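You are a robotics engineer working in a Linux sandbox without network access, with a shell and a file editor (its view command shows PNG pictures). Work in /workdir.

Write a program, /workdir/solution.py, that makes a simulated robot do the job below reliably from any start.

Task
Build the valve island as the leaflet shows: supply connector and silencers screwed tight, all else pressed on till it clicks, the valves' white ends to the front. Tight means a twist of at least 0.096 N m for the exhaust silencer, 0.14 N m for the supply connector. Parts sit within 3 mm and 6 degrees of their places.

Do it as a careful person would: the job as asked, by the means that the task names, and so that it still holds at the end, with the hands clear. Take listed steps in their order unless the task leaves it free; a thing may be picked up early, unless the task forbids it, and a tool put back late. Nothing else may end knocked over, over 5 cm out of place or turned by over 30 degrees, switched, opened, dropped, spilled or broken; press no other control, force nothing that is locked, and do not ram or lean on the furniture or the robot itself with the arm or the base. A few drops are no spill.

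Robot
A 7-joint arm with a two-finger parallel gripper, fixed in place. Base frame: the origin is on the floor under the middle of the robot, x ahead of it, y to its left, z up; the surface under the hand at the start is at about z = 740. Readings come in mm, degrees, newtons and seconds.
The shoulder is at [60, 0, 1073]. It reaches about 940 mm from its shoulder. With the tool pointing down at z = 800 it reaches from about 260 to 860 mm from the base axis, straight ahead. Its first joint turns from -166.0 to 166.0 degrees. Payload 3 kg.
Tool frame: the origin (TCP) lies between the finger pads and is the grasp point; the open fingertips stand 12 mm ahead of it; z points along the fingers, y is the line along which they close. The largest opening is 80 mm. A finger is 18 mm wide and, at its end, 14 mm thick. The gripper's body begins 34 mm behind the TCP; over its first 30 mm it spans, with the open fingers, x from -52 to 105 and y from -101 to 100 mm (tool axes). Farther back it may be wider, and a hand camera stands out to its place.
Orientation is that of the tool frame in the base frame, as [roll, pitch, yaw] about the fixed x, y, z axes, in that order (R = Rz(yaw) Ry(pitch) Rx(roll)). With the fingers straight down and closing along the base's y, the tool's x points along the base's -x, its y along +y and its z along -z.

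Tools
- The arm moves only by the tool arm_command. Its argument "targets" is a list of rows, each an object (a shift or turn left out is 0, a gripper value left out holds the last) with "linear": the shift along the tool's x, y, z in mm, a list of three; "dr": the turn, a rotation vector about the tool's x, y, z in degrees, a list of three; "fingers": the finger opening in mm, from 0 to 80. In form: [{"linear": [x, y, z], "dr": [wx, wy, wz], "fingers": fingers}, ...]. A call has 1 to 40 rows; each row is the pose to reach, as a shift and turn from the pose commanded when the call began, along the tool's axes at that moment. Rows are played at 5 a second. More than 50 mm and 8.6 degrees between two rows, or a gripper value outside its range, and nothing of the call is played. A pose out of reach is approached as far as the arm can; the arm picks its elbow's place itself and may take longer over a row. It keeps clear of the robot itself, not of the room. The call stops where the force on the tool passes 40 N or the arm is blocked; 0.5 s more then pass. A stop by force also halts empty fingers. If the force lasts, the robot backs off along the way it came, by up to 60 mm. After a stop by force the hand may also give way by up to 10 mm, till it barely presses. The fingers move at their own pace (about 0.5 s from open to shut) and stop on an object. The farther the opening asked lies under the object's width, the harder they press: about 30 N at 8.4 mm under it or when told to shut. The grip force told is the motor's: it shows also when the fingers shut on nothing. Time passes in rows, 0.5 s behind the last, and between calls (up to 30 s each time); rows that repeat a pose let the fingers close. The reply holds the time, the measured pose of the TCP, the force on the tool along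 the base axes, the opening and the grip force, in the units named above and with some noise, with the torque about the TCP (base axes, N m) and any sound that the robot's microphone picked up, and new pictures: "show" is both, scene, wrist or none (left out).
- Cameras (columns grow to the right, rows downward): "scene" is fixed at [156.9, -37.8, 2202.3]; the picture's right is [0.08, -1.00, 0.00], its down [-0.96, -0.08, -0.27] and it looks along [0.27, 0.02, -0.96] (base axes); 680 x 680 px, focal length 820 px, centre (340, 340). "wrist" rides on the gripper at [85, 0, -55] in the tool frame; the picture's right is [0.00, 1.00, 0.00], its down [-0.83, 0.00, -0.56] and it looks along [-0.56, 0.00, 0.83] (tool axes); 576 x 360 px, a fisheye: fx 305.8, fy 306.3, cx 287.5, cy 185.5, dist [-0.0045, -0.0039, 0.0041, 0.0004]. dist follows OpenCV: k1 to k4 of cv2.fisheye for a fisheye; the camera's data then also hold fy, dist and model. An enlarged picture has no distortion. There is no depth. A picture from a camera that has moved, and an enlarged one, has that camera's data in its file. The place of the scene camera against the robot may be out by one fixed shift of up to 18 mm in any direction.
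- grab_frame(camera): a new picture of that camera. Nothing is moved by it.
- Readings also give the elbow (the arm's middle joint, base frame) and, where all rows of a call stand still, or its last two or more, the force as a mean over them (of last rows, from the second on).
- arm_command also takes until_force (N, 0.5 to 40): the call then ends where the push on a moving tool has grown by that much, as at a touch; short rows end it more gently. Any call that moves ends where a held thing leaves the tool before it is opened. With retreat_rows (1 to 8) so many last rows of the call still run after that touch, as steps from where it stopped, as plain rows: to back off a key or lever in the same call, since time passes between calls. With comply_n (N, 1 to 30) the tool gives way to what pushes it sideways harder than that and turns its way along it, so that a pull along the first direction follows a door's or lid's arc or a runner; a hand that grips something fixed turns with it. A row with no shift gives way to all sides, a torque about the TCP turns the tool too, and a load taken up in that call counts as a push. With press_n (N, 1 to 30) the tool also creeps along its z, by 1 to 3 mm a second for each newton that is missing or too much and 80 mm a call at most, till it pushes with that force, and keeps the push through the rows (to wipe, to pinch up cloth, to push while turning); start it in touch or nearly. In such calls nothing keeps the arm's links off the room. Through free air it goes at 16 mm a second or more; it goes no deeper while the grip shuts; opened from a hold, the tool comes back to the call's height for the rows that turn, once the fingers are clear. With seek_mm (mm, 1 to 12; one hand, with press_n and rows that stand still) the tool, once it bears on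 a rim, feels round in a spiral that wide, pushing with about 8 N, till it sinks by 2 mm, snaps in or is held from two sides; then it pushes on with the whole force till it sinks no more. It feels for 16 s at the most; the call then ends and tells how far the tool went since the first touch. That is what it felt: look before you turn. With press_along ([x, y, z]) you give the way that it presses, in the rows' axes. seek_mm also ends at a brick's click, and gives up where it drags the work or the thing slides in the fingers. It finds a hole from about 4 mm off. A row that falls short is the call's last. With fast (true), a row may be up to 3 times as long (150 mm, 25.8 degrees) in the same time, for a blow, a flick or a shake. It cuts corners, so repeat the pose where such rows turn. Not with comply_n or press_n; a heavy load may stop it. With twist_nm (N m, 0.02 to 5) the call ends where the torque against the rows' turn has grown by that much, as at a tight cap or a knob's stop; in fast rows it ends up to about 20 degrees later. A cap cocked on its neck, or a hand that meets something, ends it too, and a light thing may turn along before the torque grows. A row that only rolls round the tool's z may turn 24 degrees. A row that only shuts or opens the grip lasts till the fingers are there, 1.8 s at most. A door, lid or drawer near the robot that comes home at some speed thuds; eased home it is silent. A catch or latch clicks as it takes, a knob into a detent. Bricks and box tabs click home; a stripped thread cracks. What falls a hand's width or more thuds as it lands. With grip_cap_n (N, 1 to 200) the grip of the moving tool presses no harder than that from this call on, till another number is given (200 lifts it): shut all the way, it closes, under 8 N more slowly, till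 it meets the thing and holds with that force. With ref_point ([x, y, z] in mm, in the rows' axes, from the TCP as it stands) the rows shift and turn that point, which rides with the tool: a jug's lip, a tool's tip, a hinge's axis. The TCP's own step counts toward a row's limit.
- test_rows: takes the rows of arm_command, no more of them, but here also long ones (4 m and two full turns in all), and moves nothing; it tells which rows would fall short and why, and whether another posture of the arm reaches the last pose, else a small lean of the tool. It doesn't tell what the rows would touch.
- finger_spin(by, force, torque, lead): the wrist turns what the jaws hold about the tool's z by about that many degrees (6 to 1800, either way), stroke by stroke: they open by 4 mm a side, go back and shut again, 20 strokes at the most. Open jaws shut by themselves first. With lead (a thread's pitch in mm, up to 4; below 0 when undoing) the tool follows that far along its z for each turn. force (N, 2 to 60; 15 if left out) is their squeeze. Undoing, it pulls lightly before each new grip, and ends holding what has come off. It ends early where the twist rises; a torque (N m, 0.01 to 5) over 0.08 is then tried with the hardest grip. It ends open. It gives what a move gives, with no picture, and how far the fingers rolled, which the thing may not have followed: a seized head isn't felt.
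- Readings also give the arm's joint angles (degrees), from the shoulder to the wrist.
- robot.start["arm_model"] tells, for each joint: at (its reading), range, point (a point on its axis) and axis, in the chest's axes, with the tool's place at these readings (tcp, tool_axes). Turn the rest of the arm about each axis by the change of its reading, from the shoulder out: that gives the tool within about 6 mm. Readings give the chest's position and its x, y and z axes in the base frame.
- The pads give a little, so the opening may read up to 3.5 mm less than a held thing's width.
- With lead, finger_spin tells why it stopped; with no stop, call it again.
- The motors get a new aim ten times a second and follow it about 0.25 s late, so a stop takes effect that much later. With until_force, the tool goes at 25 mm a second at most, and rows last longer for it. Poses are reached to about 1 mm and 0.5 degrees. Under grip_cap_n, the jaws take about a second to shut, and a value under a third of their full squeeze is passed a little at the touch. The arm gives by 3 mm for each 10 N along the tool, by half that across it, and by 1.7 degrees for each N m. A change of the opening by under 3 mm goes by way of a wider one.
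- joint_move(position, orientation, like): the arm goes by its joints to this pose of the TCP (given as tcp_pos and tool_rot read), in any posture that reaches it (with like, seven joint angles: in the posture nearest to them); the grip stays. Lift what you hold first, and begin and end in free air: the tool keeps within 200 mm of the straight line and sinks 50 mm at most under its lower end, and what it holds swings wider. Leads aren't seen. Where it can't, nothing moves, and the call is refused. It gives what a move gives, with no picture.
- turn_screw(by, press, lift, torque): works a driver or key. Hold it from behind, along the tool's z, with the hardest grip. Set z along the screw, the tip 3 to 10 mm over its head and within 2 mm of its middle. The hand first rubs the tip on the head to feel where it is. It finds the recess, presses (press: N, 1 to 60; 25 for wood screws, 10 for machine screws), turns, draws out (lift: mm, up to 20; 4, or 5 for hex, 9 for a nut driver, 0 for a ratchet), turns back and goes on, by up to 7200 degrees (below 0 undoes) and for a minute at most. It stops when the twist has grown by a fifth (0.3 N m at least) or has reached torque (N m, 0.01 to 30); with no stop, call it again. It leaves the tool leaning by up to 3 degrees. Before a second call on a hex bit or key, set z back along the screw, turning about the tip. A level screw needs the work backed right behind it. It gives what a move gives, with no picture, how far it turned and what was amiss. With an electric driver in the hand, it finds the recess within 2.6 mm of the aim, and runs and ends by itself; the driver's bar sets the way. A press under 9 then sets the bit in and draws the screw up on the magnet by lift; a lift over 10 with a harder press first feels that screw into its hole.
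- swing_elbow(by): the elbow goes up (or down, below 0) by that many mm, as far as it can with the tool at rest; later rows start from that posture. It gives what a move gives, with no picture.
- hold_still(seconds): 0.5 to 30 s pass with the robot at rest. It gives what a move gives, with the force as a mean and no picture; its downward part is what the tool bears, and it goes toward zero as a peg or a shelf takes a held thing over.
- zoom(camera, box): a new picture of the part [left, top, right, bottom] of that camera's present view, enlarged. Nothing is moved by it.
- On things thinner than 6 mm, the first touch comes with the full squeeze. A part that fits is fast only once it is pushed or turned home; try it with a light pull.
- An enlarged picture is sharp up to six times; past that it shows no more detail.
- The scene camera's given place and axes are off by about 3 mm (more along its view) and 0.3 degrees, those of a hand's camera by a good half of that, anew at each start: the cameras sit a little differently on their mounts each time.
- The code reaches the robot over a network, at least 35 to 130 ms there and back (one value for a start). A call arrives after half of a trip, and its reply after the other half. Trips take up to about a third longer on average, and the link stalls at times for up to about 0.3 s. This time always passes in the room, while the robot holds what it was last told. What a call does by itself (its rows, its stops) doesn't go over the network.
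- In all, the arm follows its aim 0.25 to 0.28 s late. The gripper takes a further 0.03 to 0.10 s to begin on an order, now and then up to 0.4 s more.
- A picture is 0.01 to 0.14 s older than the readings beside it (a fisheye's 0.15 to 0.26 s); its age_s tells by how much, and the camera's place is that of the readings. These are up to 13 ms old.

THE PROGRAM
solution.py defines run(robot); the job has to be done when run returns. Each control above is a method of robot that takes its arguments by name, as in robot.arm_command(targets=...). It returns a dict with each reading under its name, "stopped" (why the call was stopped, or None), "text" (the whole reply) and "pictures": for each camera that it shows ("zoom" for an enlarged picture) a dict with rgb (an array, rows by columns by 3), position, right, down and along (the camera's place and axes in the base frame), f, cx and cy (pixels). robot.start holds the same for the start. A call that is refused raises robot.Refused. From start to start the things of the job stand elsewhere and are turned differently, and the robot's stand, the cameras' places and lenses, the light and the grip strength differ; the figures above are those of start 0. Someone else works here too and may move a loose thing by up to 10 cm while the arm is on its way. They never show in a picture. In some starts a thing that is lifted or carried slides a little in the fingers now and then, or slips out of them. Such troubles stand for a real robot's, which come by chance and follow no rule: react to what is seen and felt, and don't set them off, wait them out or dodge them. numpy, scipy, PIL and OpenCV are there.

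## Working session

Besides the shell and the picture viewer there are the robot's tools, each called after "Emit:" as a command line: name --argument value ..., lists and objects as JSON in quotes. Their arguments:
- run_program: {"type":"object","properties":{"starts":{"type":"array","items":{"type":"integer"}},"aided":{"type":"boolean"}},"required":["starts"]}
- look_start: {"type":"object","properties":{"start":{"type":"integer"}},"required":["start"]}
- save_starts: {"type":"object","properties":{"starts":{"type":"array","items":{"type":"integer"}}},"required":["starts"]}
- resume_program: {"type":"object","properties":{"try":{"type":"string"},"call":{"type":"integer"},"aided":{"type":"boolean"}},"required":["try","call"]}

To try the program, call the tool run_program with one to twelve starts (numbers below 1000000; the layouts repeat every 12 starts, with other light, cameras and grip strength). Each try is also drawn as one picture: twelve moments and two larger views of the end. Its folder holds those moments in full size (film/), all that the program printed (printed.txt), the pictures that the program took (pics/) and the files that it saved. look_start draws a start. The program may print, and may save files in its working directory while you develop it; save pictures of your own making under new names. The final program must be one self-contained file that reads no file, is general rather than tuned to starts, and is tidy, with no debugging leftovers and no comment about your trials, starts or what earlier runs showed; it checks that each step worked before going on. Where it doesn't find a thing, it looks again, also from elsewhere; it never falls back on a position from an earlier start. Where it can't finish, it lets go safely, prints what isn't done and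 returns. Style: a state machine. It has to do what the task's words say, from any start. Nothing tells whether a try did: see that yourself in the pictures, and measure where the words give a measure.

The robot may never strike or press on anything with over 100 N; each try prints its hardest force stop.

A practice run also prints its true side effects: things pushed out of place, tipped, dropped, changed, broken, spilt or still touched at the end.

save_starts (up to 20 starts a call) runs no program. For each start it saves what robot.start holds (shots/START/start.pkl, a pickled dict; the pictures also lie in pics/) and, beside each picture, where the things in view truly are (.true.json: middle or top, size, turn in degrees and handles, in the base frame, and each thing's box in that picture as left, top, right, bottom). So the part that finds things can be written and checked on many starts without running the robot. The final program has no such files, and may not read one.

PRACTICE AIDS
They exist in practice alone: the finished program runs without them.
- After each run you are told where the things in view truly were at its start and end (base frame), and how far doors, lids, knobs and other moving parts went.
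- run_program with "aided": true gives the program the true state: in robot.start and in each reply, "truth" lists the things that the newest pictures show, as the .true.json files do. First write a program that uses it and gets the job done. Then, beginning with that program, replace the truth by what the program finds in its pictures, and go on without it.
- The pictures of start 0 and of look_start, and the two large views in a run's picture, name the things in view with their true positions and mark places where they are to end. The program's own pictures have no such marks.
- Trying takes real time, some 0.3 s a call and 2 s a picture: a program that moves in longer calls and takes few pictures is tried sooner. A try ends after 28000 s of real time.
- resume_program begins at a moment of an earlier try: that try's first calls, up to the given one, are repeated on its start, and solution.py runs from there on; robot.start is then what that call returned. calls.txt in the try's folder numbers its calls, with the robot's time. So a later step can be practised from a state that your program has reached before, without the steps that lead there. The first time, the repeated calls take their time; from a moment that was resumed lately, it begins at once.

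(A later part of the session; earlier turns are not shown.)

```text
truly, at the end (base frame, mm): double valve middle [540.0, 430.0, 789.0], turned -45.0 degrees; single valve middle [516.0, 454.0, 786.0], turned -45.0 degrees; blanking cover middle [492.0, 478.0, 779.0], turned -45.0 degrees; single valve middle [468.0, 502.0, 786.0], turned -45.0 degrees; double valve middle [444.0, 526.0, 789.0], turned -45.0 degrees; solenoid coil middle [569.0, 458.0, 787.0], turned 135.0 degrees; hose fitting middle [415.0, 497.0, 776.0], turned 100.0 degrees; solenoid coil middle [544.0, 482.0, 787.0], turned -45.0 degrees; hose fitting middle [439.0, 473.0, 776.0], turned -83.0 degrees; solenoid coil middle [472.0, 554.0, 787.0], turned -45.0 degrees; hose fitting middle [511.0, 401.0, 776.0], turned 13.0 degrees; solenoid coil middle [496.0, 530.0, 787.0], turned 134.0 degrees; hose fitting middle [487.0, 425.0, 776.0], turned 86.0 degrees; exhaust silencer middle [600.0, 413.0, 784.0], turned -169.0 degrees; exhaust silencer middle [559.0, 372.0, 784.0], turned -38.0 degrees; supply connector middle [406.0, 564.0, 780.0], turned -156.0 degrees
 0 gap 12.7
  1855 line_up -> True (0.1s #231) off [0.09, -0.24, 12.2] rot [-0.1, -0.3, 0.2] F [0.7, 0.3, -0.3] gap 12.7
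  1859    > arm_ {'until_force': 12} |  | snap | p [511.1, 400.8, 784.4] F [-0.7, -2.1, 9.1] T [-0.01, 0.01, -0.01] gap 12.7 
  1859 sink ->  (0.0s #231) off [0.46, -0.1, -0.0] rot [0.1, -0.0, -0.3] F [-0.7, -2.1, 9.1] gap 12.7
  1863 press -> confirm (0.1s #231) 
  1865 confirm -> next_step (0.1s #232) done True err[0.1, 0.1, -0.2] dyaw 0.0 tilt 0.0/0
  1872 inspect -> next_step (0.7s #236) +N++++++++++++++
  1872 next_step -> feel_top (0.0s #236) === exhaust silencer the rear exhaust port try 3 J[31.0, 42.0, 10.0, 78.0, -8.0, 81.0, -3.0]
  1881    > arm_ {'until_force': 3} | stopped in row 6: the force on the tool changed by as much as was asked; the commanded pose now lies on the ro |  | p [599.4, 413.7, 818.5] F [0.2, -0.9, 0.1] T [-0.02, 0.01, -0.01] gap 0.5 
  1882 feel_top -> next_step (0.0s #236) 
  1886 inspect ->  (0.1s #237) ++++++++++++++++
The valve island is built.



                                                                                                                                                                                                                                                                                                                                                                                                                                                                                                                                                                                                                                                                                                                                                                                                                                                                                                                                                                                                                                                                                                                                                                                                                                                                                                                                                                                                                                                        
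real 2431 sim 1886 done 16 tries [3, 3, 1, 3, 8, 2, 2, 2, 2, 2, 3, 3, 3, 1, 1, 12]

start 51: the program ran to its end; ended at 1345 s after 693 calls; force stops 0; side effects: none; picture: runs/017_start51/film.png
truly, at the start (base frame, mm): double valve middle [249.0, 706.0, 764.0], turned -45.0 degrees; single valve middle [208.0, 746.0, 761.0], turned 135.0 degrees; blanking cover middle [289.0, 483.0, 749.0], turned 145.0 degrees; single valve middle [308.0, 647.0, 761.0], turned -45.0 degrees; double valve middle [279.0, 677.0, 764.0], turned 135.0 degrees; solenoid coil middle [604.0, 608.0, 757.0], turned 34.0 degrees; hose fitting middle [639.0, 182.0, 755.0], turned 75.0 degrees; solenoid coil middle [532.0, 651.0, 757.0], turned -174.0 degrees; hose fitting middle [770.0, 333.0, 755.0], turned -156.0 degrees; solenoid coil middle [355.0, 334.0, 757.0], turned -61.0 degrees; hose fitting middle [434.0, 373.0, 755.0], turned 31.0 degrees; solenoid coil middle [464.0, 627.0, 757.0], turned 24.0 degrees; hose fitting middle [775.0, 58.0, 755.0], turned -59.0 degrees; exhaust silencer middle [708.0, 301.0, 771.0], turned -45.0 degrees; exhaust silencer middle [750.0, 258.0, 771.0], turned -45.0 degrees; supply connector middle [793.0, 216.0, 768.0], turned -45.0 degrees
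truly, at the end (base frame, mm): double valve middle [576.0, 395.0, 789.0], turned -45.0 degrees; single valve middle [552.0, 419.0, 786.0], turned -45.0 degrees; blanking cover middle [528.0, 443.0, 779.0], turned -45.0 degrees; single valve middle [503.0, 467.0, 786.0], turned -45.0 degrees; double valve middle [479.0, 491.0, 789.0], turned -45.0 degrees; solenoid coil middle [508.0, 519.0, 787.0], turned -45.0 degrees; hose fitting middle [474.0, 438.0, 776.0], turned 89.0 degrees; solenoid coil middle [532.0, 495.0, 787.0], turned 135.0 degrees; hose fitting middle [523.0, 390.0, 776.0], turned -157.0 degrees; solenoid coil middle [580.0, 447.0, 787.0], turned -45.0 degrees; hose fitting middle [450.0, 462.0, 776.0], turned 15.0 degrees; solenoid coil middle [604.0, 423.0, 787.0], turned -45.0 degrees; hose fitting middle [547.0, 366.0, 776.0], turned -44.0 degrees; exhaust silencer middle [635.0, 378.0, 784.0], turned -39.0 degrees; exhaust silencer middle [594.0, 337.0, 784.0], turned 82.0 degrees; supply connector middle [441.0, 529.0, 780.0], turned -12.0 degrees
.0, 10.09] r[-0.0, 0.2, -0.0] s1.00 true-in-tool [-0.9, 0.7, 10.0] tilt 0 gap 13.2
  1319 pick -> carry (0.2s #159) 
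  1324 carry -> press (0.0s #159) 
  1324 follow_slide -> True (0.1s #160) same held c[-1.03, 0.0, 10.09] r[-0.0, 0.2, -0.0] s1.00 true-in-tool [-1.1, -0.5, 10.0] tilt 0 ownTilt 0 gap 13.2
  1329 line_up -> True (0.1s #160) off [0.06, -0.11, 12.01] rot [-0.5, 0.1, 0.1] F [-0.2, -0.1, 0.1] gap 13.2
  1332    > arm_ {'until_force': 12} | stopped in row 14: the force on the tool changed by as much as was asked; the commanded pose now lies on the r | snap | p [546.1, 364.8, 785.7] F [-0.6, 0.8, 0.7] T [-0.02, -0.02, 0.08] gap 13.2 
  1332 sink ->  (0.0s #160) off [-0.01, -0.19, -0.29] rot [0.1, 0.1, 0.1] F [-0.6, 0.8, 0.7] gap 13.2
  1335 press -> confirm (0.1s #160) 
  1336 confirm -> next_step (0.1s #161) done True err[-0.3, -0.3, -0.1] dyaw 0.0 tilt 0.0/0
  1343 inspect -> next_step (0.7s #165) ++++++++++++++++
  1345 inspect ->  (0.1s #166) ++++++++++++++++
The valve island is built.



                                                                                                                                                                                                                                                                                                                                                                                                                                                                                                                                                                                                                                                                                                                                                                                                                                                                                                                                                                                                                                                                                                                                                                                                                                                                                                                                                                                                                                                        
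real 1727 sim 1345 done 16 tries [1, 1, 4, 2, 2, 2, 2, 3, 4, 3, 3, 4, 1, 1, 1, 1]

start 52: the program ran to its end; ended at 1827 s after 980 calls; force stops 0; side effects: none; picture: runs/017_start52/film.png
truly, at the start (base frame, mm): double valve middle [569.0, 340.0, 764.0], turned -90.0 degrees; single valve middle [569.0, 382.0, 761.0], turned 90.0 degrees; blanking cover middle [498.0, 209.0, 749.0], turned 27.0 degrees; single valve middle [562.0, 208.0, 763.0], turned -16.0 degrees; double valve middle [562.0, 274.0, 764.0], turned 73.0 degrees; solenoid coil middle [377.0, 33.0, 757.0], turned -55.0 degrees; hose fitting middle [675.0, -232.0, 755.0], turned -179.0 degrees; solenoid coil middle [432.0, 307.0, 757.0], turned 60.0 degrees; hose fitting middle [675.0, -98.0, 755.0], turned -179.0 degrees; solenoid coil middle [756.0, 159.0, 757.0], turned 131.0 degrees; hose fitting middle [453.0, 14.0, 755.0], turned -56.0 degrees; solenoid coil middle [695.0, 358.0, 757.0], turned -105.0 degrees; hose fitting middle [386.0, -174.0, 755.0], turned -88.0 degrees; exhaust silencer middle [613.0, -238.0, 771.0], turned -90.0 degrees; exhaust silencer middle [613.0, -298.0, 771.0], turned -90.0 degrees; supply connector middle [735.0, -399.0, 760.0], turned -43.0 degrees
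truly, at the end (base frame, mm): double valve middle [586.0, -78.0, 789.0], turned -90.0 degrees; single valve middle [586.0, -44.0, 786.0], turned -90.0 degrees; blanking cover middle [586.0, -10.0, 779.0], turned -90.0 degrees; single valve middle [586.0, 24.0, 786.0], turned -90.0 degrees; double valve middle [586.0, 58.0, 789.0], turned -90.0 degrees; solenoid coil middle [626.0, 58.0, 787.0], turned -90.0 degrees; hose fitting middle [545.0, -44.0, 776.0], turned 180.0 degrees; solenoid coil middle [626.0, -44.0, 787.0], turned 90.0 degrees; hose fitting middle [545.0, 24.0, 776.0], turned -178.0 degrees; solenoid coil middle [626.0, 24.0, 787.0], turned 90.0 degrees; hose fitting middle [545.0, 58.0, 776.0], turned -79.0 degrees; solenoid coil middle [626.0, -78.0, 787.0], turned -90.0 degrees; hose fitting middle [545.0, -78.0, 776.0], turned -168.0 degrees; exhaust silencer middle [616.0, -132.0, 784.0], turned -88.0 degrees; exhaust silencer middle [558.0, -132.0, 784.0], turned -81.0 degrees; supply connector middle [586.0, 112.0, 780.0], turned 6.0 degrees
 1801 sink ->  (0.0s #223) off [-0.43, -0.27, 0.12] rot [-0.0, 0.2, -0.2] F [-2.9, -1.3, -0.2] gap 13.1
  1804 press -> confirm (0.1s #223) 
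  1805 confirm -> next_step (0.1s #224) done True err[0.5, -0.1, -0.1] dyaw 0.0 tilt 0.0/0
  1811 inspect -> next_step (0.8s #228) ++++++++N+++++++
  1817    > join {'position': [482.9, -9.5, 1014.8], 'orientation': [-179.8, 0.09999999999999377, 179.2], 'like': [-1.2868724875268929, 0, 0, 120, 0, 60, -0.48669795438016195]} |  |  | p [483.3, -9.7, 1014.7] F [0.6, 0.1, -0.4] T [0.02, -0.02, 0.0] gap 79.9 
  1817 next_step -> feel_top (0.0s #228) === solenoid coil station 1 try 4 J[-10.0, -18.0, 8.0, 146.0, 3.0, 51.0, -3.0]
  1824    > arm_ {'until_force': 12} | stopped in row 10: the force on the tool changed by as much as was asked; the commanded pose now lies on the r |  | p [626.0, 57.2, 816.4] F [-0.6, -0.2, 1.1] T [0.03, 0.0, -0.04] gap 0.0 
  1825 feel_top -> next_step (0.0s #228) 
  1827 inspect ->  (0.1s #229) ++++++++++++++++
The valve island is built.



                                                                                                                                                                                                                                                                                                                                                                                                                                                                                                                                                                                                                                                                                                                                                                                                                                                                                                                                                                                                                                                                                                                                                                                                                                                                                                                                                                                                                                                        
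real 2462 sim 1827 done 16 tries [1, 1, 2, 3, 15, 6, 3, 2, 4, 3, 2, 2, 2, 2, 1, 2]

start 53: the program ran to its end; ended at 2387 s after 1288 calls; force stops 1, the hardest at 40 N; side effects: none; picture: runs/017_start53/film.png
truly, at the start (base frame, mm): double valve middle [569.0, 290.0, 764.0], turned -90.0 degrees; single valve middle [571.0, 391.0, 756.0], turned 77.0 degrees; blanking cover middle [750.0, 244.0, 749.0], turned -137.0 degrees; single valve middle [569.0, 206.0, 761.0], turned -90.0 degrees; double valve middle [586.0, 251.0, 764.0], turned -108.0 degrees; solenoid coil middle [465.0, 256.0, 757.0], turned -120.0 degrees; hose fitting middle [526.0, -500.0, 755.0], turned 176.0 degrees; solenoid coil middle [482.0, -11.0, 757.0], turned 3.0 degrees; hose fitting middle [456.0, -85.0, 755.0], turned 166.0 degrees; solenoid coil middle [697.0, 88.0, 757.0], turned -90.0 degrees; hose fitting middle [771.0, -305.0, 755.0], turned -150.0 degrees; solenoid coil middle [599.0, 157.0, 762.0], turned -89.0 degrees; hose fitting middle [704.0, -384.0, 755.0], turned 33.0 degrees; exhaust silencer middle [617.0, -297.0, 771.0], turned -94.0 degrees; exhaust silencer middle [612.0, -357.0, 771.0], turned -94.0 degrees; supply connector middle [608.0, -416.0, 768.0], turned -94.0 degrees
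truly, at the end (base frame, mm): double valve middle [586.0, -128.0, 789.0], turned -90.0 degrees; single valve middle [586.0, -94.0, 786.0], turned -90.0 degrees; blanking cover middle [586.0, -60.0, 779.0], turned -90.0 degrees; single valve middle [586.0, -26.0, 786.0], turned -90.0 degrees; double valve middle [586.0, 8.0, 789.0], turned -90.0 degrees; solenoid coil middle [626.0, -94.0, 787.0], turned 90.0 degrees; hose fitting middle [545.0, -94.0, 776.0], turned -150.0 degrees; solenoid coil middle [626.0, -26.0, 787.0], turned -90.0 degrees; hose fitting middle [545.0, 8.0, 776.0], turned 84.0 degrees; solenoid coil middle [626.0, 8.0, 787.0], turned -90.0 degrees; hose fitting middle [545.0, -26.0, 776.0], turned -157.0 degrees; solenoid coil middle [626.0, -128.0, 787.0], turned 91.0 degrees; hose fitting middle [602.0, -243.0, 747.0], turned 49.0 degrees; exhaust silencer middle [616.0, -182.0, 784.0], turned -79.0 degrees; exhaust silencer middle [558.0, -182.0, 784.0], turned -70.0 degrees; supply connector middle [586.0, 62.0, 780.0], turned 143.0 degrees
rce on the tool passed its limit at 40 N (the readings are from after the stop); the c |  | p [597.6, -245.1, 768.3] F [0.5, -0.5, 1.7] T [0.04, 0.04, 0.02] gap 0.0 
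  2358 drag -> next_step (0.1s #353) 
  2358 next_step -> examine (0.0s #353) === hose fitting station 5 try 20 J[-15.0, 32.0, -9.0, 118.0, 10.0, 31.0, 59.0]
  2362 examine -> choose_grip (0.6s #355) [3.3, -186.9, -23.0] tilt 90 s0.88 err[-0.5, 0.1, 0.5] dyaw 0.0 tilt 90.0/90 loose 1
  2362 choose_grip -> drag (1.1s #355) 
  2372    > arm_ {'until_force': 3} | stopped in row 8: the force on the tool changed by as much as was asked; the commanded pose now lies on the ro |  | p [589.8, -247.1, 765.9] F [-0.2, 0.5, -0.3] T [0.02, 0.0, 0.01] gap 0.0 
  2376    > arm_ {'press_n': 4} |  |  | p [625.1, -246.7, 766.0] F [0.7, 0.0, 3.1] T [-0.02, 0.07, 0.01] gap 0.0 
  2377 drag -> next_step (0.1s #355) 
  2385 inspect -> next_step (0.6s #359) +++++++++++++++N
  2387 inspect ->  (0.1s #360) +++++++++++++++N
Not done: hose fitting on station 5



                                                                                                                                                                                                                                                                                                                                                                                                                                                                                                                                                                                                                                                                                                                                                                                                                                                                                                                                                                                                                                                                                                                                                                                                                                                                                                                                                                                                                                                        
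real 3118 sim 2387 done 15 tries [1, 2, 1, 3, 6, 16, 7, 2, 3, 2, 7, 6, 5, 5, 3, 20]

start 54: the program ran to its end; ended at 2787 s after 1485 calls; force stops 0; side effects: none; picture: runs/017_start54/film.png
truly, at the start (base frame, mm): double valve middle [197.0, 678.0, 764.0], turned -45.0 degrees; single valve middle [117.0, 783.0, 756.0], turned 26.0 degrees; blanking cover middle [104.0, 516.0, 749.0], turned -146.0 degrees; single valve middle [257.0, 619.0, 761.0], turned -45.0 degrees; double valve middle [227.0, 648.0, 764.0], turned 135.0 degrees; solenoid coil middle [323.0, 441.0, 757.0], turned 149.0 degrees; hose fitting middle [664.0, 454.0, 755.0], turned 17.0 degrees; solenoid coil middle [543.0, 557.0, 757.0], turned -69.0 degrees; hose fitting middle [372.0, 380.0, 755.0], turned 149.0 degrees; solenoid coil middle [255.0, 489.0, 757.0], turned 45.0 degrees; hose fitting middle [531.0, 51.0, 755.0], turned -66.0 degrees; solenoid coil middle [502.0, 615.0, 757.0], turned 86.0 degrees; hose fitting middle [506.0, 298.0, 755.0], turned -174.0 degrees; exhaust silencer middle [641.0, 317.0, 771.0], turned -42.0 degrees; exhaust silencer middle [686.0, 277.0, 771.0], turned -42.0 degrees; supply connector middle [791.0, 108.0, 760.0], turned 33.0 degrees
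truly, at the end (base frame, mm): double valve middle [505.0, 395.0, 789.0], turned -45.0 degrees; single valve middle [481.0, 419.0, 786.0], turned -45.0 degrees; blanking cover middle [457.0, 443.0, 779.0], turned -45.0 degrees; single valve middle [433.0, 467.0, 786.0], turned -45.0 degrees; double valve middle [409.0, 491.0, 789.0], turned -45.0 degrees; solenoid coil middle [461.0, 495.0, 787.0], turned 134.0 degrees; hose fitting middle [452.0, 390.0, 776.0], turned 3.0 degrees; solenoid coil middle [437.0, 519.0, 787.0], turned -45.0 degrees; hose fitting middle [380.0, 462.0, 776.0], turned 124.0 degrees; solenoid coil middle [509.0, 447.0, 787.0], turned -44.0 degrees; hose fitting middle [476.0, 366.0, 776.0], turned -83.0 degrees; solenoid coil middle [533.0, 423.0, 787.0], turned 135.0 degrees; hose fitting middle [404.0, 438.0, 776.0], turned -159.0 degrees; exhaust silencer middle [523.0, 337.0, 784.0], turned -51.0 degrees; exhaust silencer middle [564.0, 378.0, 784.0], turned -36.0 degrees; supply connector middle [371.0, 529.0, 780.0], turned 111.0 degrees
el 19.5 at [0.0, 0.0, 25.0] lean 0 roll 14/4 reach 424/473
  2759 feel_hold ->  (0.1s #381) held c[-0.26, -0.02, 9.66] r[0.0, -0.0, 0.0] s1.00 true-in-tool [-0.4, -0.4, 9.2] tilt 0 gap 13.3
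  2760 pick -> carry (0.2s #381) 
  2764 carry -> press (0.0s #381) 
  2764 follow_slide -> True (0.1s #382) same held c[-0.26, -0.02, 9.66] r[0.0, -0.0, 0.0] s1.00 true-in-tool [-0.5, 0.1, 9.7] tilt 1 ownTilt 0 gap 13.3
  2769 line_up -> True (0.1s #382) off [-0.17, -0.76, 10.84] rot [-0.3, -0.0, -0.1] F [0.5, -0.5, -0.8] gap 13.3
  2773    > arm_ {'until_force': 12} |  | snap | p [475.5, 365.5, 785.3] F [-2.4, -3.1, 8.0] T [-0.02, 0.06, 0.01] gap 13.3 
  2773 sink ->  (0.0s #382) off [-0.0, 0.19, -0.06] rot [0.1, 0.1, -0.3] F [-2.4, -3.1, 8.0] gap 13.3
  2777 press -> confirm (0.1s #382) 
  2778 confirm -> next_step (0.1s #383) done True err[-0.2, -0.5, -0.3] dyaw 0.0 tilt 0.0/0
  2785 inspect -> next_step (0.5s #387) ++++++++++++++++
  2787 inspect ->  (0.1s #388) ++++++++++++++++
The valve island is built.



                                                                                                                                                                                                                                                                                                                                                                                                                                                                                                                                                                                                                                                                                                                                                                                                                                                                                                                                                                                                                                                                                                                                                                                                                                                                                                                                                                                                                                                        
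real 3507 sim 2787 done 16 tries [1, 3, 9, 4, 13, 2, 2, 2, 2, 4, 5, 17, 3, 1, 1, 7]

start 55: the program ran to its end; ended at 1784 s after 984 calls; force stops 0; side effects: vi inlet1 on the floor; picture: runs/017_start55/film.png
truly, at the start (base frame, mm): double valve middle [237.0, 685.0, 764.0], turned -48.0 degrees; single valve middle [209.0, 717.0, 761.0], turned 132.0 degrees; blanking cover middle [334.0, 673.0, 754.0], turned -162.0 degrees; single valve middle [402.0, 400.0, 756.0], turned -31.0 degrees; double valve middle [265.0, 654.0, 764.0], turned 132.0 degrees; solenoid coil middle [330.0, 827.0, 757.0], turned 69.0 degrees; hose fitting middle [825.0, 78.0, 755.0], turned 19.0 degrees; solenoid coil middle [171.0, 489.0, 757.0], turned -134.0 degrees; hose fitting middle [437.0, 440.0, 755.0], turned 51.0 degrees; solenoid coil middle [482.0, 643.0, 757.0], turned 107.0 degrees; hose fitting middle [790.0, 258.0, 755.0], turned -174.0 degrees; solenoid coil middle [242.0, 488.0, 757.0], turned 150.0 degrees; hose fitting middle [682.0, 448.0, 755.0], turned 163.0 degrees; exhaust silencer middle [658.0, 262.0, 771.0], turned -47.0 degrees; exhaust silencer middle [699.0, 218.0, 771.0], turned -47.0 degrees; supply connector middle [787.0, 55.0, 752.0], turned -176.0 degrees
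truly, at the end (base frame, mm): double valve middle [575.0, 395.0, 789.0], turned -45.0 degrees; single valve middle [551.0, 419.0, 786.0], turned -45.0 degrees; blanking cover middle [527.0, 443.0, 779.0], turned -45.0 degrees; single valve middle [503.0, 467.0, 786.0], turned -45.0 degrees; double valve middle [479.0, 491.0, 789.0], turned -45.0 degrees; solenoid coil middle [604.0, 423.0, 787.0], turned -45.0 degrees; hose fitting middle [522.0, 390.0, 776.0], turned 35.0 degrees; solenoid coil middle [580.0, 447.0, 787.0], turned 135.0 degrees; hose fitting middle [450.0, 462.0, 776.0], turned 52.0 degrees; solenoid coil middle [507.0, 519.0, 787.0], turned 135.0 degrees; hose fitting middle [474.0, 438.0, 776.0], turned -172.0 degrees; solenoid coil middle [532.0, 495.0, 787.0], turned 135.0 degrees; hose fitting middle [546.0, 366.0, 776.0], turned 140.0 degrees; exhaust silencer middle [635.0, 378.0, 784.0], turned -39.0 degrees; exhaust silencer middle [594.0, 337.0, 784.0], turned 176.0 degrees; fittings tray middle [680.0, 200.0, 749.0], turned -47.0 degrees
 [0.0, 0.0, 25.0] lean 0 roll 23/8 reach 391/527
  1755 feel_hold ->  (0.1s #271) held c[-0.28, 0.01, 10.69] r[-0.0, -0.1, 0.0] s1.00 true-in-tool [0.3, 0.1, 10.0] tilt 0 gap 12.9
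  1757 pick -> carry (0.2s #271) 
  1760 carry -> press (0.0s #271) 
  1760 follow_slide -> True (0.1s #272) same held c[-0.28, 0.01, 10.69] r[-0.0, -0.1, 0.0] s1.00 true-in-tool [0.8, -0.4, 10.3] tilt 1 ownTilt 0 gap 12.9
  1766 line_up -> True (0.1s #272) off [-0.49, -0.39, 12.7] rot [0.1, 0.2, -0.3] F [-0.4, -0.4, 0.3] gap 12.9
  1769    > arm_ {'until_force': 12} |  | snap | p [546.8, 366.3, 785.9] F [0.4, 2.1, 8.1] T [0.01, 0.1, -0.03] gap 12.9 
  1769 sink ->  (0.0s #272) off [0.99, 0.2, -0.49] rot [0.0, -0.1, 0.0] F [0.4, 2.1, 8.1] gap 12.9
  1774 press -> confirm (0.1s #272) 
  1775 confirm -> next_step (0.1s #273) done True err[0.4, -0.3, -0.3] dyaw 0.0 tilt 0.0/0
  1781 inspect -> next_step (0.7s #277) N+++++++++++++++
  1784 inspect ->  (0.1s #278) N+++++++++++++++
Not done: supply connector on the supply port



                                                                                                                                                                                                                                                                                                                                                                                                                                                                                                                                                                                                                                                                                                                                                                                                                                                                                                                                                                                                                                                                                                                                                                                                                                                                                                                                                                                                                                                        
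real 2459 sim 1784 done 15 tries [22, 1, 1, 2, 2, 5, 4, 4, 2, 3, 2, 4, 1, 3, 1, 8]

start 56: the program ran to its end; ended at 1545 s after 885 calls; force stops 0; side effects: vi silencer2 on the floor; picture: runs/017_start56/film.png
truly, at the start (base frame, mm): double valve middle [196.0, 545.0, 764.0], turned -77.0 degrees; single valve middle [194.0, 592.0, 763.0], turned -10.0 degrees; blanking cover middle [628.0, 441.0, 749.0], turned -175.0 degrees; single valve middle [231.0, 438.0, 761.0], turned 41.0 degrees; double valve middle [205.0, 504.0, 764.0], turned 103.0 degrees; solenoid coil middle [63.0, 577.0, 757.0], turned 105.0 degrees; hose fitting middle [672.0, 106.0, 755.0], turned -119.0 degrees; solenoid coil middle [167.0, 678.0, 757.0], turned -170.0 degrees; hose fitting middle [719.0, 104.0, 755.0], turned -80.0 degrees; solenoid coil middle [529.0, 562.0, 757.0], turned -120.0 degrees; hose fitting middle [461.0, 128.0, 755.0], turned 45.0 degrees; solenoid coil middle [395.0, 330.0, 757.0], turned 28.0 degrees; hose fitting middle [565.0, 203.0, 755.0], turned 6.0 degrees; exhaust silencer middle [717.0, 324.0, 771.0], turned -44.0 degrees; exhaust silencer middle [760.0, 283.0, 771.0], turned -44.0 degrees; supply connector middle [803.0, 241.0, 768.0], turned -44.0 degrees
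truly, at the end (base frame, mm): double valve middle [540.0, 359.0, 789.0], turned -45.0 degrees; single valve middle [468.0, 431.0, 786.0], turned -45.0 degrees; blanking cover middle [492.0, 407.0, 779.0], turned -45.0 degrees; single valve middle [516.0, 383.0, 786.0], turned -45.0 degrees; double valve middle [444.0, 455.0, 789.0], turned -45.0 degrees; solenoid coil middle [569.0, 387.0, 787.0], turned -45.0 degrees; hose fitting middle [487.0, 354.0, 776.0], turned 54.0 degrees; solenoid coil middle [544.0, 412.0, 787.0], turned 135.0 degrees; hose fitting middle [511.0, 330.0, 776.0], turned -64.0 degrees; solenoid coil middle [472.0, 484.0, 787.0], turned 135.0 degrees; hose fitting middle [439.0, 402.0, 776.0], turned 56.0 degrees; solenoid coil middle [496.0, 460.0, 787.0], turned -45.0 degrees; hose fitting middle [415.0, 426.0, 776.0], turned 9.0 degrees; exhaust silencer middle [600.0, 342.0, 784.0], turned -38.0 degrees; exhaust silencer middle [258.0, -156.0, 9.0], turned 11.0 degrees; supply connector middle [406.0, 494.0, 780.0], turned -11.0 degrees
0.0, -0.0] s1.00 true-in-tool [-0.1, -0.2, 9.5] tilt 0 gap 13.0
  1518 pick -> carry (0.2s #242) 
  1521 carry -> press (0.0s #242) 
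  1521 follow_slide -> True (0.1s #243) same held c[-0.47, 0.02, 9.6] r[-0.0, 0.0, -0.0] s1.00 true-in-tool [-0.6, -0.0, 9.6] tilt 0 ownTilt 0 gap 13.0
  1527 line_up -> True (0.1s #243) off [-0.88, 0.18, 12.4] rot [-0.4, 0.0, -0.2] F [0.5, -0.6, 0.0] gap 13.0
  1530    > arm_ {'until_force': 12} | stopped in row 15: the force on the tool changed by as much as was asked; the commanded pose now lies on the r | snap | p [511.1, 330.3, 785.4] F [-0.4, 0.3, 1.0] T [0.01, -0.05, 0.0] gap 13.0 
  1530 sink ->  (0.0s #243) off [0.65, 0.19, -0.0] rot [0.1, -0.1, -0.2] F [-0.4, 0.3, 1.0] gap 13.0
  1533 press -> confirm (0.1s #243) 
  1534 confirm -> next_step (0.1s #244) done True err[0.1, 0.1, -0.2] dyaw 0.0 tilt 0.0/0
  1542 inspect -> next_step (1.0s #248) ++N+++++++++++++
  1544 inspect ->  (0.1s #249) ++N+++++++++++++
Not done: exhaust silencer on the front exhaust port



                                                                                                                                                                                                                                                                                                                                                                                                                                                                                                                                                                                                                                                                                                                                                                                                                                                                                                                                                                                                                                                                                                                                                                                                                                                                                                                                                                                                                                                        
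real 2144 sim 1544 done 15 tries [1, 1, 20, 3, 8, 2, 2, 2, 3, 2, 2, 2, 1, 1, 5, 1]

start 57: the program ran to its end; ended at 2281 s after 1285 calls; force stops 0; side effects: none; picture: runs/017_start57/film.png
truly, at the start (base frame, mm): double valve middle [350.0, 681.0, 764.0], turned -61.0 degrees; single valve middle [188.0, 699.0, 756.0], turned -127.0 degrees; blanking cover middle [432.0, 660.0, 754.0], turned 86.0 degrees; single valve middle [391.0, 608.0, 761.0], turned -61.0 degrees; double valve middle [371.0, 644.0, 764.0], turned 119.0 degrees; solenoid coil middle [479.0, 365.0, 757.0], turned 82.0 degrees; hose fitting middle [721.0, 340.0, 755.0], turned 105.0 degrees; solenoid coil middle [402.0, 394.0, 757.0], turned -168.0 degrees; hose fitting middle [559.0, 559.0, 755.0], turned 93.0 degrees; solenoid coil middle [318.0, 466.0, 757.0], turned -71.0 degrees; hose fitting middle [720.0, 428.0, 755.0], turned 140.0 degrees; solenoid coil middle [680.0, 478.0, 757.0], turned -78.0 degrees; hose fitting middle [804.0, 329.0, 755.0], turned 106.0 degrees; exhaust silencer middle [646.0, 252.0, 762.0], turned 85.0 degrees; exhaust silencer middle [746.0, 147.0, 771.0], turned -69.0 degrees; supply connector middle [852.0, 32.0, 752.0], turned -23.0 degrees
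truly, at the end (base frame, mm): double valve middle [611.0, 359.0, 789.0], turned -45.0 degrees; single valve middle [587.0, 383.0, 786.0], turned -44.0 degrees; blanking cover middle [563.0, 407.0, 779.0], turned -45.0 degrees; single valve middle [539.0, 431.0, 786.0], turned -45.0 degrees; double valve middle [515.0, 455.0, 789.0], turned -45.0 degrees; solenoid coil middle [543.0, 484.0, 787.0], turned 135.0 degrees; hose fitting middle [558.0, 354.0, 776.0], turned 147.0 degrees; solenoid coil middle [615.0, 412.0, 787.0], turned 135.0 degrees; hose fitting middle [486.0, 426.0, 776.0], turned 64.0 degrees; solenoid coil middle [639.0, 387.0, 787.0], turned -45.0 degrees; hose fitting middle [510.0, 402.0, 776.0], turned -115.0 degrees; solenoid coil middle [567.0, 460.0, 787.0], turned -45.0 degrees; hose fitting middle [582.0, 330.0, 776.0], turned 107.0 degrees; exhaust silencer middle [670.0, 342.0, 784.0], turned 25.0 degrees; exhaust silencer middle [629.0, 301.0, 784.0], turned -42.0 degrees; supply connector middle [477.0, 494.0, 780.0], turned 51.0 degrees
ap 13.0
  2258    > arm_ {'press_n': 18, 'seek_mm': 3} | stopped in row 2: it sank and bears again, or is held from two sides; the commanded pose is now the measured o | snap | p [581.8, 330.1, 784.5] F [1.2, 0.7, -2.0] T [0.1, 0.04, -0.03] gap 13.1 
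  2258 feel_in ->  (0.0s #325) off [0.49, -0.02, -0.42] rot [-0.1, -0.2, 0.7] F [-1.7, -1.9, 9.1] gap 13.1
  2261 press -> confirm (0.1s #325) 
  2262 confirm -> next_step (0.1s #326) done True err[0.1, 0.3, -0.1] dyaw 0.0 tilt 0.0/0
  2269 inspect -> next_step (0.8s #330) +++++++++++N++++
  2269 next_step -> feel_top (0.0s #330) === solenoid coil station 5 try 4 J[49.0, 50.0, -29.0, 70.0, 16.0, 84.0, -24.0]
  2277    > arm_ {'until_force': 12} | stopped in row 12: the force on the tool changed by as much as was asked; the commanded pose now lies on the r |  | p [639.4, 387.4, 816.3] F [-0.3, -1.1, 0.3] T [-0.03, -0.03, -0.02] gap 0.0 
  2278 feel_top -> next_step (0.0s #330) 
  2280 inspect ->  (0.1s #331) ++++++++++++++++
The valve island is built.



                                                                                                                                                                                                                                                                                                                                                                                                                                                                                                                                                                                                                                                                                                                                                                                                                                                                                                                                                                                                                                                                                                                                                                                                                                                                                                                                                                                                                                                        
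real 3029 sim 2280 done 16 tries [2, 2, 1, 9, 2, 2, 11, 11, 3, 2, 2, 4, 1, 8, 1, 1]

start 58: the program ran to its end; ended at 1412 s after 713 calls; force stops 0; side effects: none; picture: runs/017_start58/film.png
truly, at the start (base frame, mm): double valve middle [233.0, 713.0, 764.0], turned -45.0 degrees; single valve middle [203.0, 743.0, 761.0], turned 135.0 degrees; blanking cover middle [336.0, 560.0, 752.0], turned -31.0 degrees; single valve middle [292.0, 654.0, 761.0], turned -45.0 degrees; double valve middle [262.0, 684.0, 764.0], turned 135.0 degrees; solenoid coil middle [542.0, 574.0, 757.0], turned -139.0 degrees; hose fitting middle [436.0, 398.0, 755.0], turned 30.0 degrees; solenoid coil middle [369.0, 773.0, 757.0], turned -93.0 degrees; hose fitting middle [595.0, 219.0, 755.0], turned 172.0 degrees; solenoid coil middle [481.0, 697.0, 757.0], turned -65.0 degrees; hose fitting middle [572.0, 171.0, 755.0], turned -118.0 degrees; solenoid coil middle [193.0, 572.0, 757.0], turned 59.0 degrees; hose fitting middle [741.0, 394.0, 755.0], turned 41.0 degrees; exhaust silencer middle [683.0, 357.0, 771.0], turned -45.0 degrees; exhaust silencer middle [725.0, 314.0, 771.0], turned -45.0 degrees; supply connector middle [635.0, 166.0, 760.0], turned 53.0 degrees
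truly, at the end (base frame, mm): double valve middle [540.0, 430.0, 789.0], turned -45.0 degrees; single valve middle [516.0, 454.0, 786.0], turned -45.0 degrees; blanking cover middle [492.0, 478.0, 779.0], turned -44.0 degrees; single valve middle [468.0, 502.0, 786.0], turned -45.0 degrees; double valve middle [444.0, 526.0, 789.0], turned -45.0 degrees; solenoid coil middle [472.0, 554.0, 787.0], turned 136.0 degrees; hose fitting middle [415.0, 497.0, 776.0], turned 1.0 degrees; solenoid coil middle [544.0, 482.0, 787.0], turned -45.0 degrees; hose fitting middle [439.0, 473.0, 776.0], turned 172.0 degrees; solenoid coil middle [496.0, 530.0, 787.0], turned -45.0 degrees; hose fitting middle [511.0, 401.0, 776.0], turned -117.0 degrees; solenoid coil middle [569.0, 458.0, 787.0], turned 136.0 degrees; hose fitting middle [487.0, 425.0, 776.0], turned 40.0 degrees; exhaust silencer middle [600.0, 413.0, 784.0], turned -42.0 degrees; exhaust silencer middle [559.0, 372.0, 784.0], turned -42.0 degrees; supply connector middle [406.0, 564.0, 780.0], turned 104.0 degrees
89, 0.03, 9.71] r[-0.0, 0.1, -0.0] s1.00 true-in-tool [-0.5, -0.2, 9.8] tilt 0 gap 12.7
  1388 pick -> carry (0.2s #176) 
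  1391 carry -> press (0.0s #176) 
  1391 follow_slide -> True (0.1s #177) same held c[-0.89, 0.03, 9.71] r[-0.0, 0.1, -0.0] s1.00 true-in-tool [-0.4, 0.4, 9.8] tilt 0 ownTilt 0 gap 12.6
  1396 line_up -> True (0.1s #177) off [-0.16, -0.33, 11.99] rot [-0.1, 0.0, -0.0] F [0.7, 0.7, 0.1] gap 12.6
  1400    > arm_ {'until_force': 12} | stopped in row 13: the force on the tool changed by as much as was asked; the commanded pose now lies on the r | snap | p [510.6, 400.3, 785.8] F [3.6, 0.2, -1.2] T [0.02, -0.07, -0.01] gap 12.6 
  1400 sink ->  (0.0s #177) off [-0.06, 0.05, 0.19] rot [0.1, 0.1, 0.3] F [3.6, 0.2, -1.2] gap 12.6
  1402 press -> confirm (0.1s #177) 
  1404 confirm -> next_step (0.1s #178) done True err[0.2, -0.0, -0.1] dyaw 0.0 tilt 0.0/0
  1410 inspect -> next_step (0.9s #182) ++++++++++++++++
  1412 inspect ->  (0.1s #183) ++++++++++++++++
The valve island is built.



                                                                                                                                                                                                                                                                                                                                                                                                                                                                                                                                                                                                                                                                                                                                                                                                                                                                                                                                                                                                                                                                                                                                                                                                                                                                                                                                                                                                                                                        
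real 1806 sim 1412 done 16 tries [1, 1, 1, 2, 2, 5, 2, 3, 2, 2, 4, 7, 1, 1, 1, 1]

start 59: the program ran to its end; ended at 1995 s after 1157 calls; force stops 0; side effects: vi inlet1 on the floor; picture: runs/017_start59/film.png
truly, at the start (base frame, mm): double valve middle [120.0, 667.0, 764.0], turned -18.0 degrees; single valve middle [80.0, 680.0, 761.0], turned 162.0 degrees; blanking cover middle [459.0, 609.0, 749.0], turned -2.0 degrees; single valve middle [248.0, 632.0, 761.0], turned -48.0 degrees; double valve middle [151.0, 639.0, 766.0], turned 166.0 degrees; solenoid coil middle [272.0, 803.0, 757.0], turned -170.0 degrees; hose fitting middle [524.0, 288.0, 755.0], turned 105.0 degrees; solenoid coil middle [431.0, 673.0, 757.0], turned -14.0 degrees; hose fitting middle [461.0, 290.0, 755.0], turned -108.0 degrees; solenoid coil middle [280.0, 462.0, 757.0], turned -74.0 degrees; hose fitting middle [525.0, 545.0, 755.0], turned -92.0 degrees; solenoid coil middle [394.0, 339.0, 757.0], turned 126.0 degrees; hose fitting middle [281.0, 334.0, 755.0], turned 47.0 degrees; exhaust silencer middle [634.0, 450.0, 762.0], turned -36.0 degrees; exhaust silencer middle [700.0, 292.0, 771.0], turned -47.0 degrees; supply connector middle [741.0, 248.0, 768.0], turned -47.0 degrees
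truly, at the end (base frame, mm): double valve middle [469.0, 430.0, 789.0], turned -45.0 degrees; single valve middle [445.0, 454.0, 786.0], turned -45.0 degrees; blanking cover middle [421.0, 478.0, 779.0], turned -45.0 degrees; single valve middle [397.0, 502.0, 786.0], turned -45.0 degrees; double valve middle [373.0, 526.0, 789.0], turned -45.0 degrees; solenoid coil middle [498.0, 458.0, 787.0], turned 135.0 degrees; hose fitting middle [416.0, 425.0, 776.0], turned 84.0 degrees; solenoid coil middle [401.0, 555.0, 787.0], turned -45.0 degrees; hose fitting middle [368.0, 473.0, 776.0], turned -122.0 degrees; solenoid coil middle [425.0, 530.0, 787.0], turned -45.0 degrees; hose fitting middle [344.0, 497.0, 776.0], turned -108.0 degrees; solenoid coil middle [474.0, 482.0, 787.0], turned 135.0 degrees; hose fitting middle [440.0, 401.0, 776.0], turned 89.0 degrees; exhaust silencer middle [529.0, 413.0, 784.0], turned -169.0 degrees; exhaust silencer middle [488.0, 372.0, 784.0], turned 123.0 degrees; supply connector middle [458.0, -259.0, 12.0], turned -133.0 degrees
0, 0.3, 0.0] s1.00 true-in-tool [-0.0, 0.4, 9.2] tilt 0 gap 13.1
  1970 pick -> carry (0.2s #316) 
  1974 carry -> press (0.0s #316) 
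  1974 follow_slide -> True (0.1s #317) same held c[-0.27, -0.03, 9.19] r[0.0, 0.3, 0.0] s1.00 true-in-tool [-0.5, -0.3, 9.2] tilt 0 ownTilt 1 gap 13.1
  1979 line_up -> True (0.1s #317) off [0.86, -0.22, 12.31] rot [0.1, 0.0, 0.3] F [0.2, -0.4, -0.2] gap 13.1
  1983    > arm_ {'until_force': 12} | stopped in row 15: the force on the tool changed by as much as was asked; the commanded pose now lies on the r | snap | p [440.2, 401.1, 785.1] F [-0.4, -0.2, -0.6] T [-0.05, -0.02, -0.03] gap 13.1 
  1983 sink ->  (0.0s #317) off [0.01, 0.34, 0.01] rot [0.1, 0.0, 0.2] F [-0.4, -0.2, -0.6] gap 13.1
  1985 press -> confirm (0.1s #317) 
  1987 confirm -> next_step (0.1s #318) done True err[0.7, 0.1, -0.1] dyaw 0.0 tilt 0.0/0
  1993 inspect -> next_step (0.5s #322) N+++++++++++++++
  1995 inspect ->  (0.1s #323) N+++++++++++++++
Not done: supply connector on the supply port



                                                                                                                                                                                                                                                                                                                                                                                                                                                                                                                                                                                                                                                                                                                                                                                                                                                                                                                                                                                                                                                                                                                                                                                                                                                                                                                                                                                                                                                        
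real 2697 sim 1995 done 15 tries [21, 1, 12, 2, 2, 2, 2, 4, 2, 2, 2, 7, 5, 1, 1, 3]
```

```bash
cd /workdir; grep -c DROP runs/017_*/printed.txt | tr '\n' ' '; python3 dev/st.py 017 'FAULT|INSP|noplan|DROP|recov|let_go|search|unscr|NOT|SLID' | sed -E 's/ r[0-9.]+ \[/ [/g; s/\.0//g; s/\[RELAY w([0-9]+)[^l]*l([0-9]+)\]/R\1l\2/g; s/\[w([0-9]+)[^l]*l([0-9]+)\]/S\1l\2/g; s/recover[0-9]+ let_go[0-9]+/lost/g; s/search[0-9]+/srch/g; s/DROP[0-9]+ lost/DROP/g' | tr '\n' '|' | sed 's/|017/\n017/g; s/|  */|/g'
```

```text
runs/017_start48/printed.txt:2 runs/017_start49/printed.txt:5 runs/017_start50/printed.txt:7 runs/017_start51/printed.txt:5 runs/017_start52/printed.txt:7 runs/017_start53/printed.txt:19 runs/017_start54/printed.txt:27 runs/017_start55/printed.txt:10 runs/017_start56/printed.txt:7 runs/017_start57/printed.txt:18 runs/017_start58/printed.txt:6 runs/017_start59/printed.txt:18 017_start48|cove3 S18l0 DROP srch|sin4 S48l0 SLID645 seek+|coil5 S18l20 DROP srch
017_start49|silet R18l10 S18l0 DROP srch|sin4 S48l0 DROP srch|dou5 S48l0 DROP srch|coil1 S18l30 DROP srch|coil1 S18l10 NOTSEEN ^coil1|coil4 noplan|coil5 noplan drag1093|coil5 noplan drag1122|coil5 noplan drag1151|fitt1 S14l0 DROP srch
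017_start50|connt S23l0 lost srch|silet S18l0 DROP srch|cove3 S18l0 DROP srch|sin2 S48l0 DROP srch|sin2 R48l50 lost srch|sin2 R48l60 DROP srch|sin2 R48l40 DROP srch|sin2 R48l90 lost srch|coil4 S18l0 lost srch|coil5 srch|fitt1 S14l0 DROP srch|fitt1 noplan|fitt5 noplan drag1595|fitt5 srch|fitt5 noplan|fitt5 noplan drag1639|fitt5 srch|fitt5 noplan|fitt5 noplan drag1682|fitt5 R14l100 R14l60 DROP srch|fitt5 R14l60 srch|INSPECT +N++++++++++++++ ^silet
017_start51|silet S18l0 DROP srch|sin4 S48l0 SLID685|dou5 S48l0 DROP srch|coil1 S18l0 DROP srch|coil2 S18l10 DROP srch|coil2 S18l30 POP946 NOTSEEN ^cove3 ^sin2 ^dou1 ^coil1! ^coil2|coil4 S18l0 DROP srch
017_start52|silet S18l0 DROP srch|sin2 S48l0 DROP srch|sin2 noplan|sin2 S18l20 recover649 S18l20 recover696 S18l20 recover741 S18l20 recover786 S18l20 recover832 S18l20 recover877 S18l20 DROP srch|sin2 R48l90 R48l60 S48l0 DROP srch|sin4 R48l90 R48l60 DROP srch|sin4 R48l40 DROP srch|coil1 R24l10 srch|coil2 S18l10 DROP srch|INSPECT ++++++++N+++++++ ^coil1
017_start53|silet S18l0 DROP srch|sin2 S48l0 DROP srch|sin4 S48l0 DROP srch|sin4 R48l90 DROP srch survey838|sin4 R18l90 R18l30 DROP srch|sin4 R32l90 DROP srch survey1013|sin4 R18l60 S48l0 DROP srch|dou1 S48l0 DROP srch|dou1 S48l0 DROP srch|dou1 R18l40 DROP srch|coil1 S18l0 DROP srch|coil4 noplan|coil4 S18l0 DROP srch|coil4 R24l60 S18l0 DROP srch|coil5 R24l40 DROP srch|coil5 noplan|coil5 R24l60 S18l0 DROP srch|fitt1 S14l0 DROP srch|fitt1 R31l90 DROP srch|fitt2 S14l10 DROP srch|fitt4 S14l0 DROP srch|fitt4 noplan|fitt5 noplan drag2217|fitt5 noplan drag2222|fitt5 noplan drag2229|fitt5 noplan drag2235|fitt5 noplan drag2241|fitt5 noplan drag2248|fitt5 noplan drag2254|fitt5 noplan drag2260|fitt5 noplan drag2267|fitt5 noplan drag2273|fitt5 noplan drag2279|fitt5 noplan drag2286|fitt5 noplan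 drag2291|fitt5 noplan drag2298|fitt5 noplan drag2305|fitt5 noplan drag2311|fitt5 noplan drag2318|fitt5 noplan drag2340|fitt5 noplan drag2358|fitt5 noplan drag2377|INSPECT +++++++++++++++N|INSPECT +++++++++++++++N
017_start54|silet S18l0 DROP srch|silet noplan|silet noplan drag421|silet noplan drag428|silet noplan drag434|silet noplan drag458|silet noplan drag477|silet noplan drag497|cove3 S18l0 DROP srch|cove3 S18l0 srch|sin2 S48l0 DROP srch|sin2 R48l90 DROP srch|sin2 R48l80 R48l60 DROP srch|sin2 R48l90 R48l60 DROP srch|sin2 R48l90 DROP srch|sin2 R48l90 R48l60 DROP srch|sin2 R18l150 DROP srch|coil2 R24l20 DROP srch|coil2 S18l0 DROP srch|coil4 S18l0 DROP srch|coil4 R24l90 DROP srch|coil5 R24l60 S18l0 DROP srch|coil5 R24l90 R24l60 DROP srch|coil5 R24l90 DROP srch|coil5 R24l90 DROP srch|coil5 R24l90 DROP srch|coil5 R24l90 R24l60 DROP srch|coil5 R24l60 DROP srch|coil5 R24l60 DROP srch|coil5 R24l40 S18l0 DROP srch|coil5 S18l0 DROP srch|fitt5 R14l60 S14l0 DROP srch|fitt5 R14l60 DROP srch|fitt5 R14l60 DROP srch|fitt5 R14l60 DROP srch
017_start55|connt R40l90 R23l60 DROP srch survey150|sin4 S48l0 DROP srch|sin4 S18l0 DROP srch|dou1 S48l0 DROP srch|dou1 S48l0 DROP srch|dou5 S48l0 DROP srch|dou5 S48l0 SLID1016 SLID1024 seek- recover1051 S48l0|coil2 S18l0 DROP srch|coil5 srch|fitt2 S14l0 DROP srch|fitt2 noplan|fitt5 noplan drag1563|fitt5 noplan|fitt5 R14l100 R14l60 S14l0 DROP srch|fitt5 R14l90 DROP srch|INSPECT N+++++++++++++++|INSPECT N+++++++++++++++
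017_start56|silet S18l0 DROP srch|silet R18l90 R18l60 DROP srch survey475|cove3 R18l0 lost srch|sin2 S48l0 srch|sin2 S48l0 DROP srch|sin2 R48l60 DROP srch|sin2 R18l150 R18l60 S48l0 DROP srch|fitt4 S14l0 DROP srch|fitt4 S14l0 DROP srch|INSPECT ++N+++++++++++++|INSPECT ++N+++++++++++++
017_start57|silet S18l0 DROP srch|cove3 S18l0 DROP srch|cove3 R18l0 DROP srch|cove3 R18l0 S18l0 lost srch|cove3 S18l0 DROP srch|cove3 S18l0 srch|cove3 S18l0 DROP srch|sin2 S48l0 SLID911|dou1 S48l0 DROP srch|dou1 S48l0 DROP srch|dou1 R48l60 DROP srch|dou1 R48l90 DROP srch|dou1 R48l90 DROP srch|dou1 R48l100 lost srch|dou1 R48l90 R48l60 S48l0 DROP srch|dou5 S48l0 DROP srch|dou5 R48l90 R48l60 S48l0 DROP srch|dou5 R48l60 S48l0 DROP srch|dou5 R48l90 R48l60 S48l0 lost srch|coil1 S18l0 DROP srch|coil5 S18l0 DROP srch|fitt2 S14l10 DROP srch|fitt2 R14l90 R14l60 S14l0 DROP srch|fitt2 R14l90 lost srch|INSPECT +++++++++++N++++ ^coil5
017_start58|sin4 S48l0 DROP srch|sin4 R48l60 R48l90 DROP srch|dou5 S48l0 DROP srch|coil4 R24l30 DROP srch|coil5 S18l0 DROP srch|coil5 S18l0 DROP srch survey1154
017_start59|connt S23l0 DROP srch|connt R23l30 S23l0 DROP srch|connt R40l90 DROP srch survey208|silet S18l0 DROP srch|silet R18l130 DROP srch|silet R18l90 R18l60 S18l0 DROP srch|silet R18l60 S18l0 DROP srch|silet R18l60 DROP srch|silet R18l60 DROP srch|dou5 S48l0 DROP srch|dou5 S48l0 DROP srch|coil5 S18l20 DROP srch|coil5 R24l30 R24l50 DROP srch|coil5 R18l90 R18l60 DROP srch|fitt1 S14l0 DROP srch|fitt1 R14l90 DROP srch|fitt1 R14l90 R14l60 DROP srch|fitt5 R14l60 DROP srch|INSPECT N+++++++++++++++|INSPECT N+++++++++++++++|
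```

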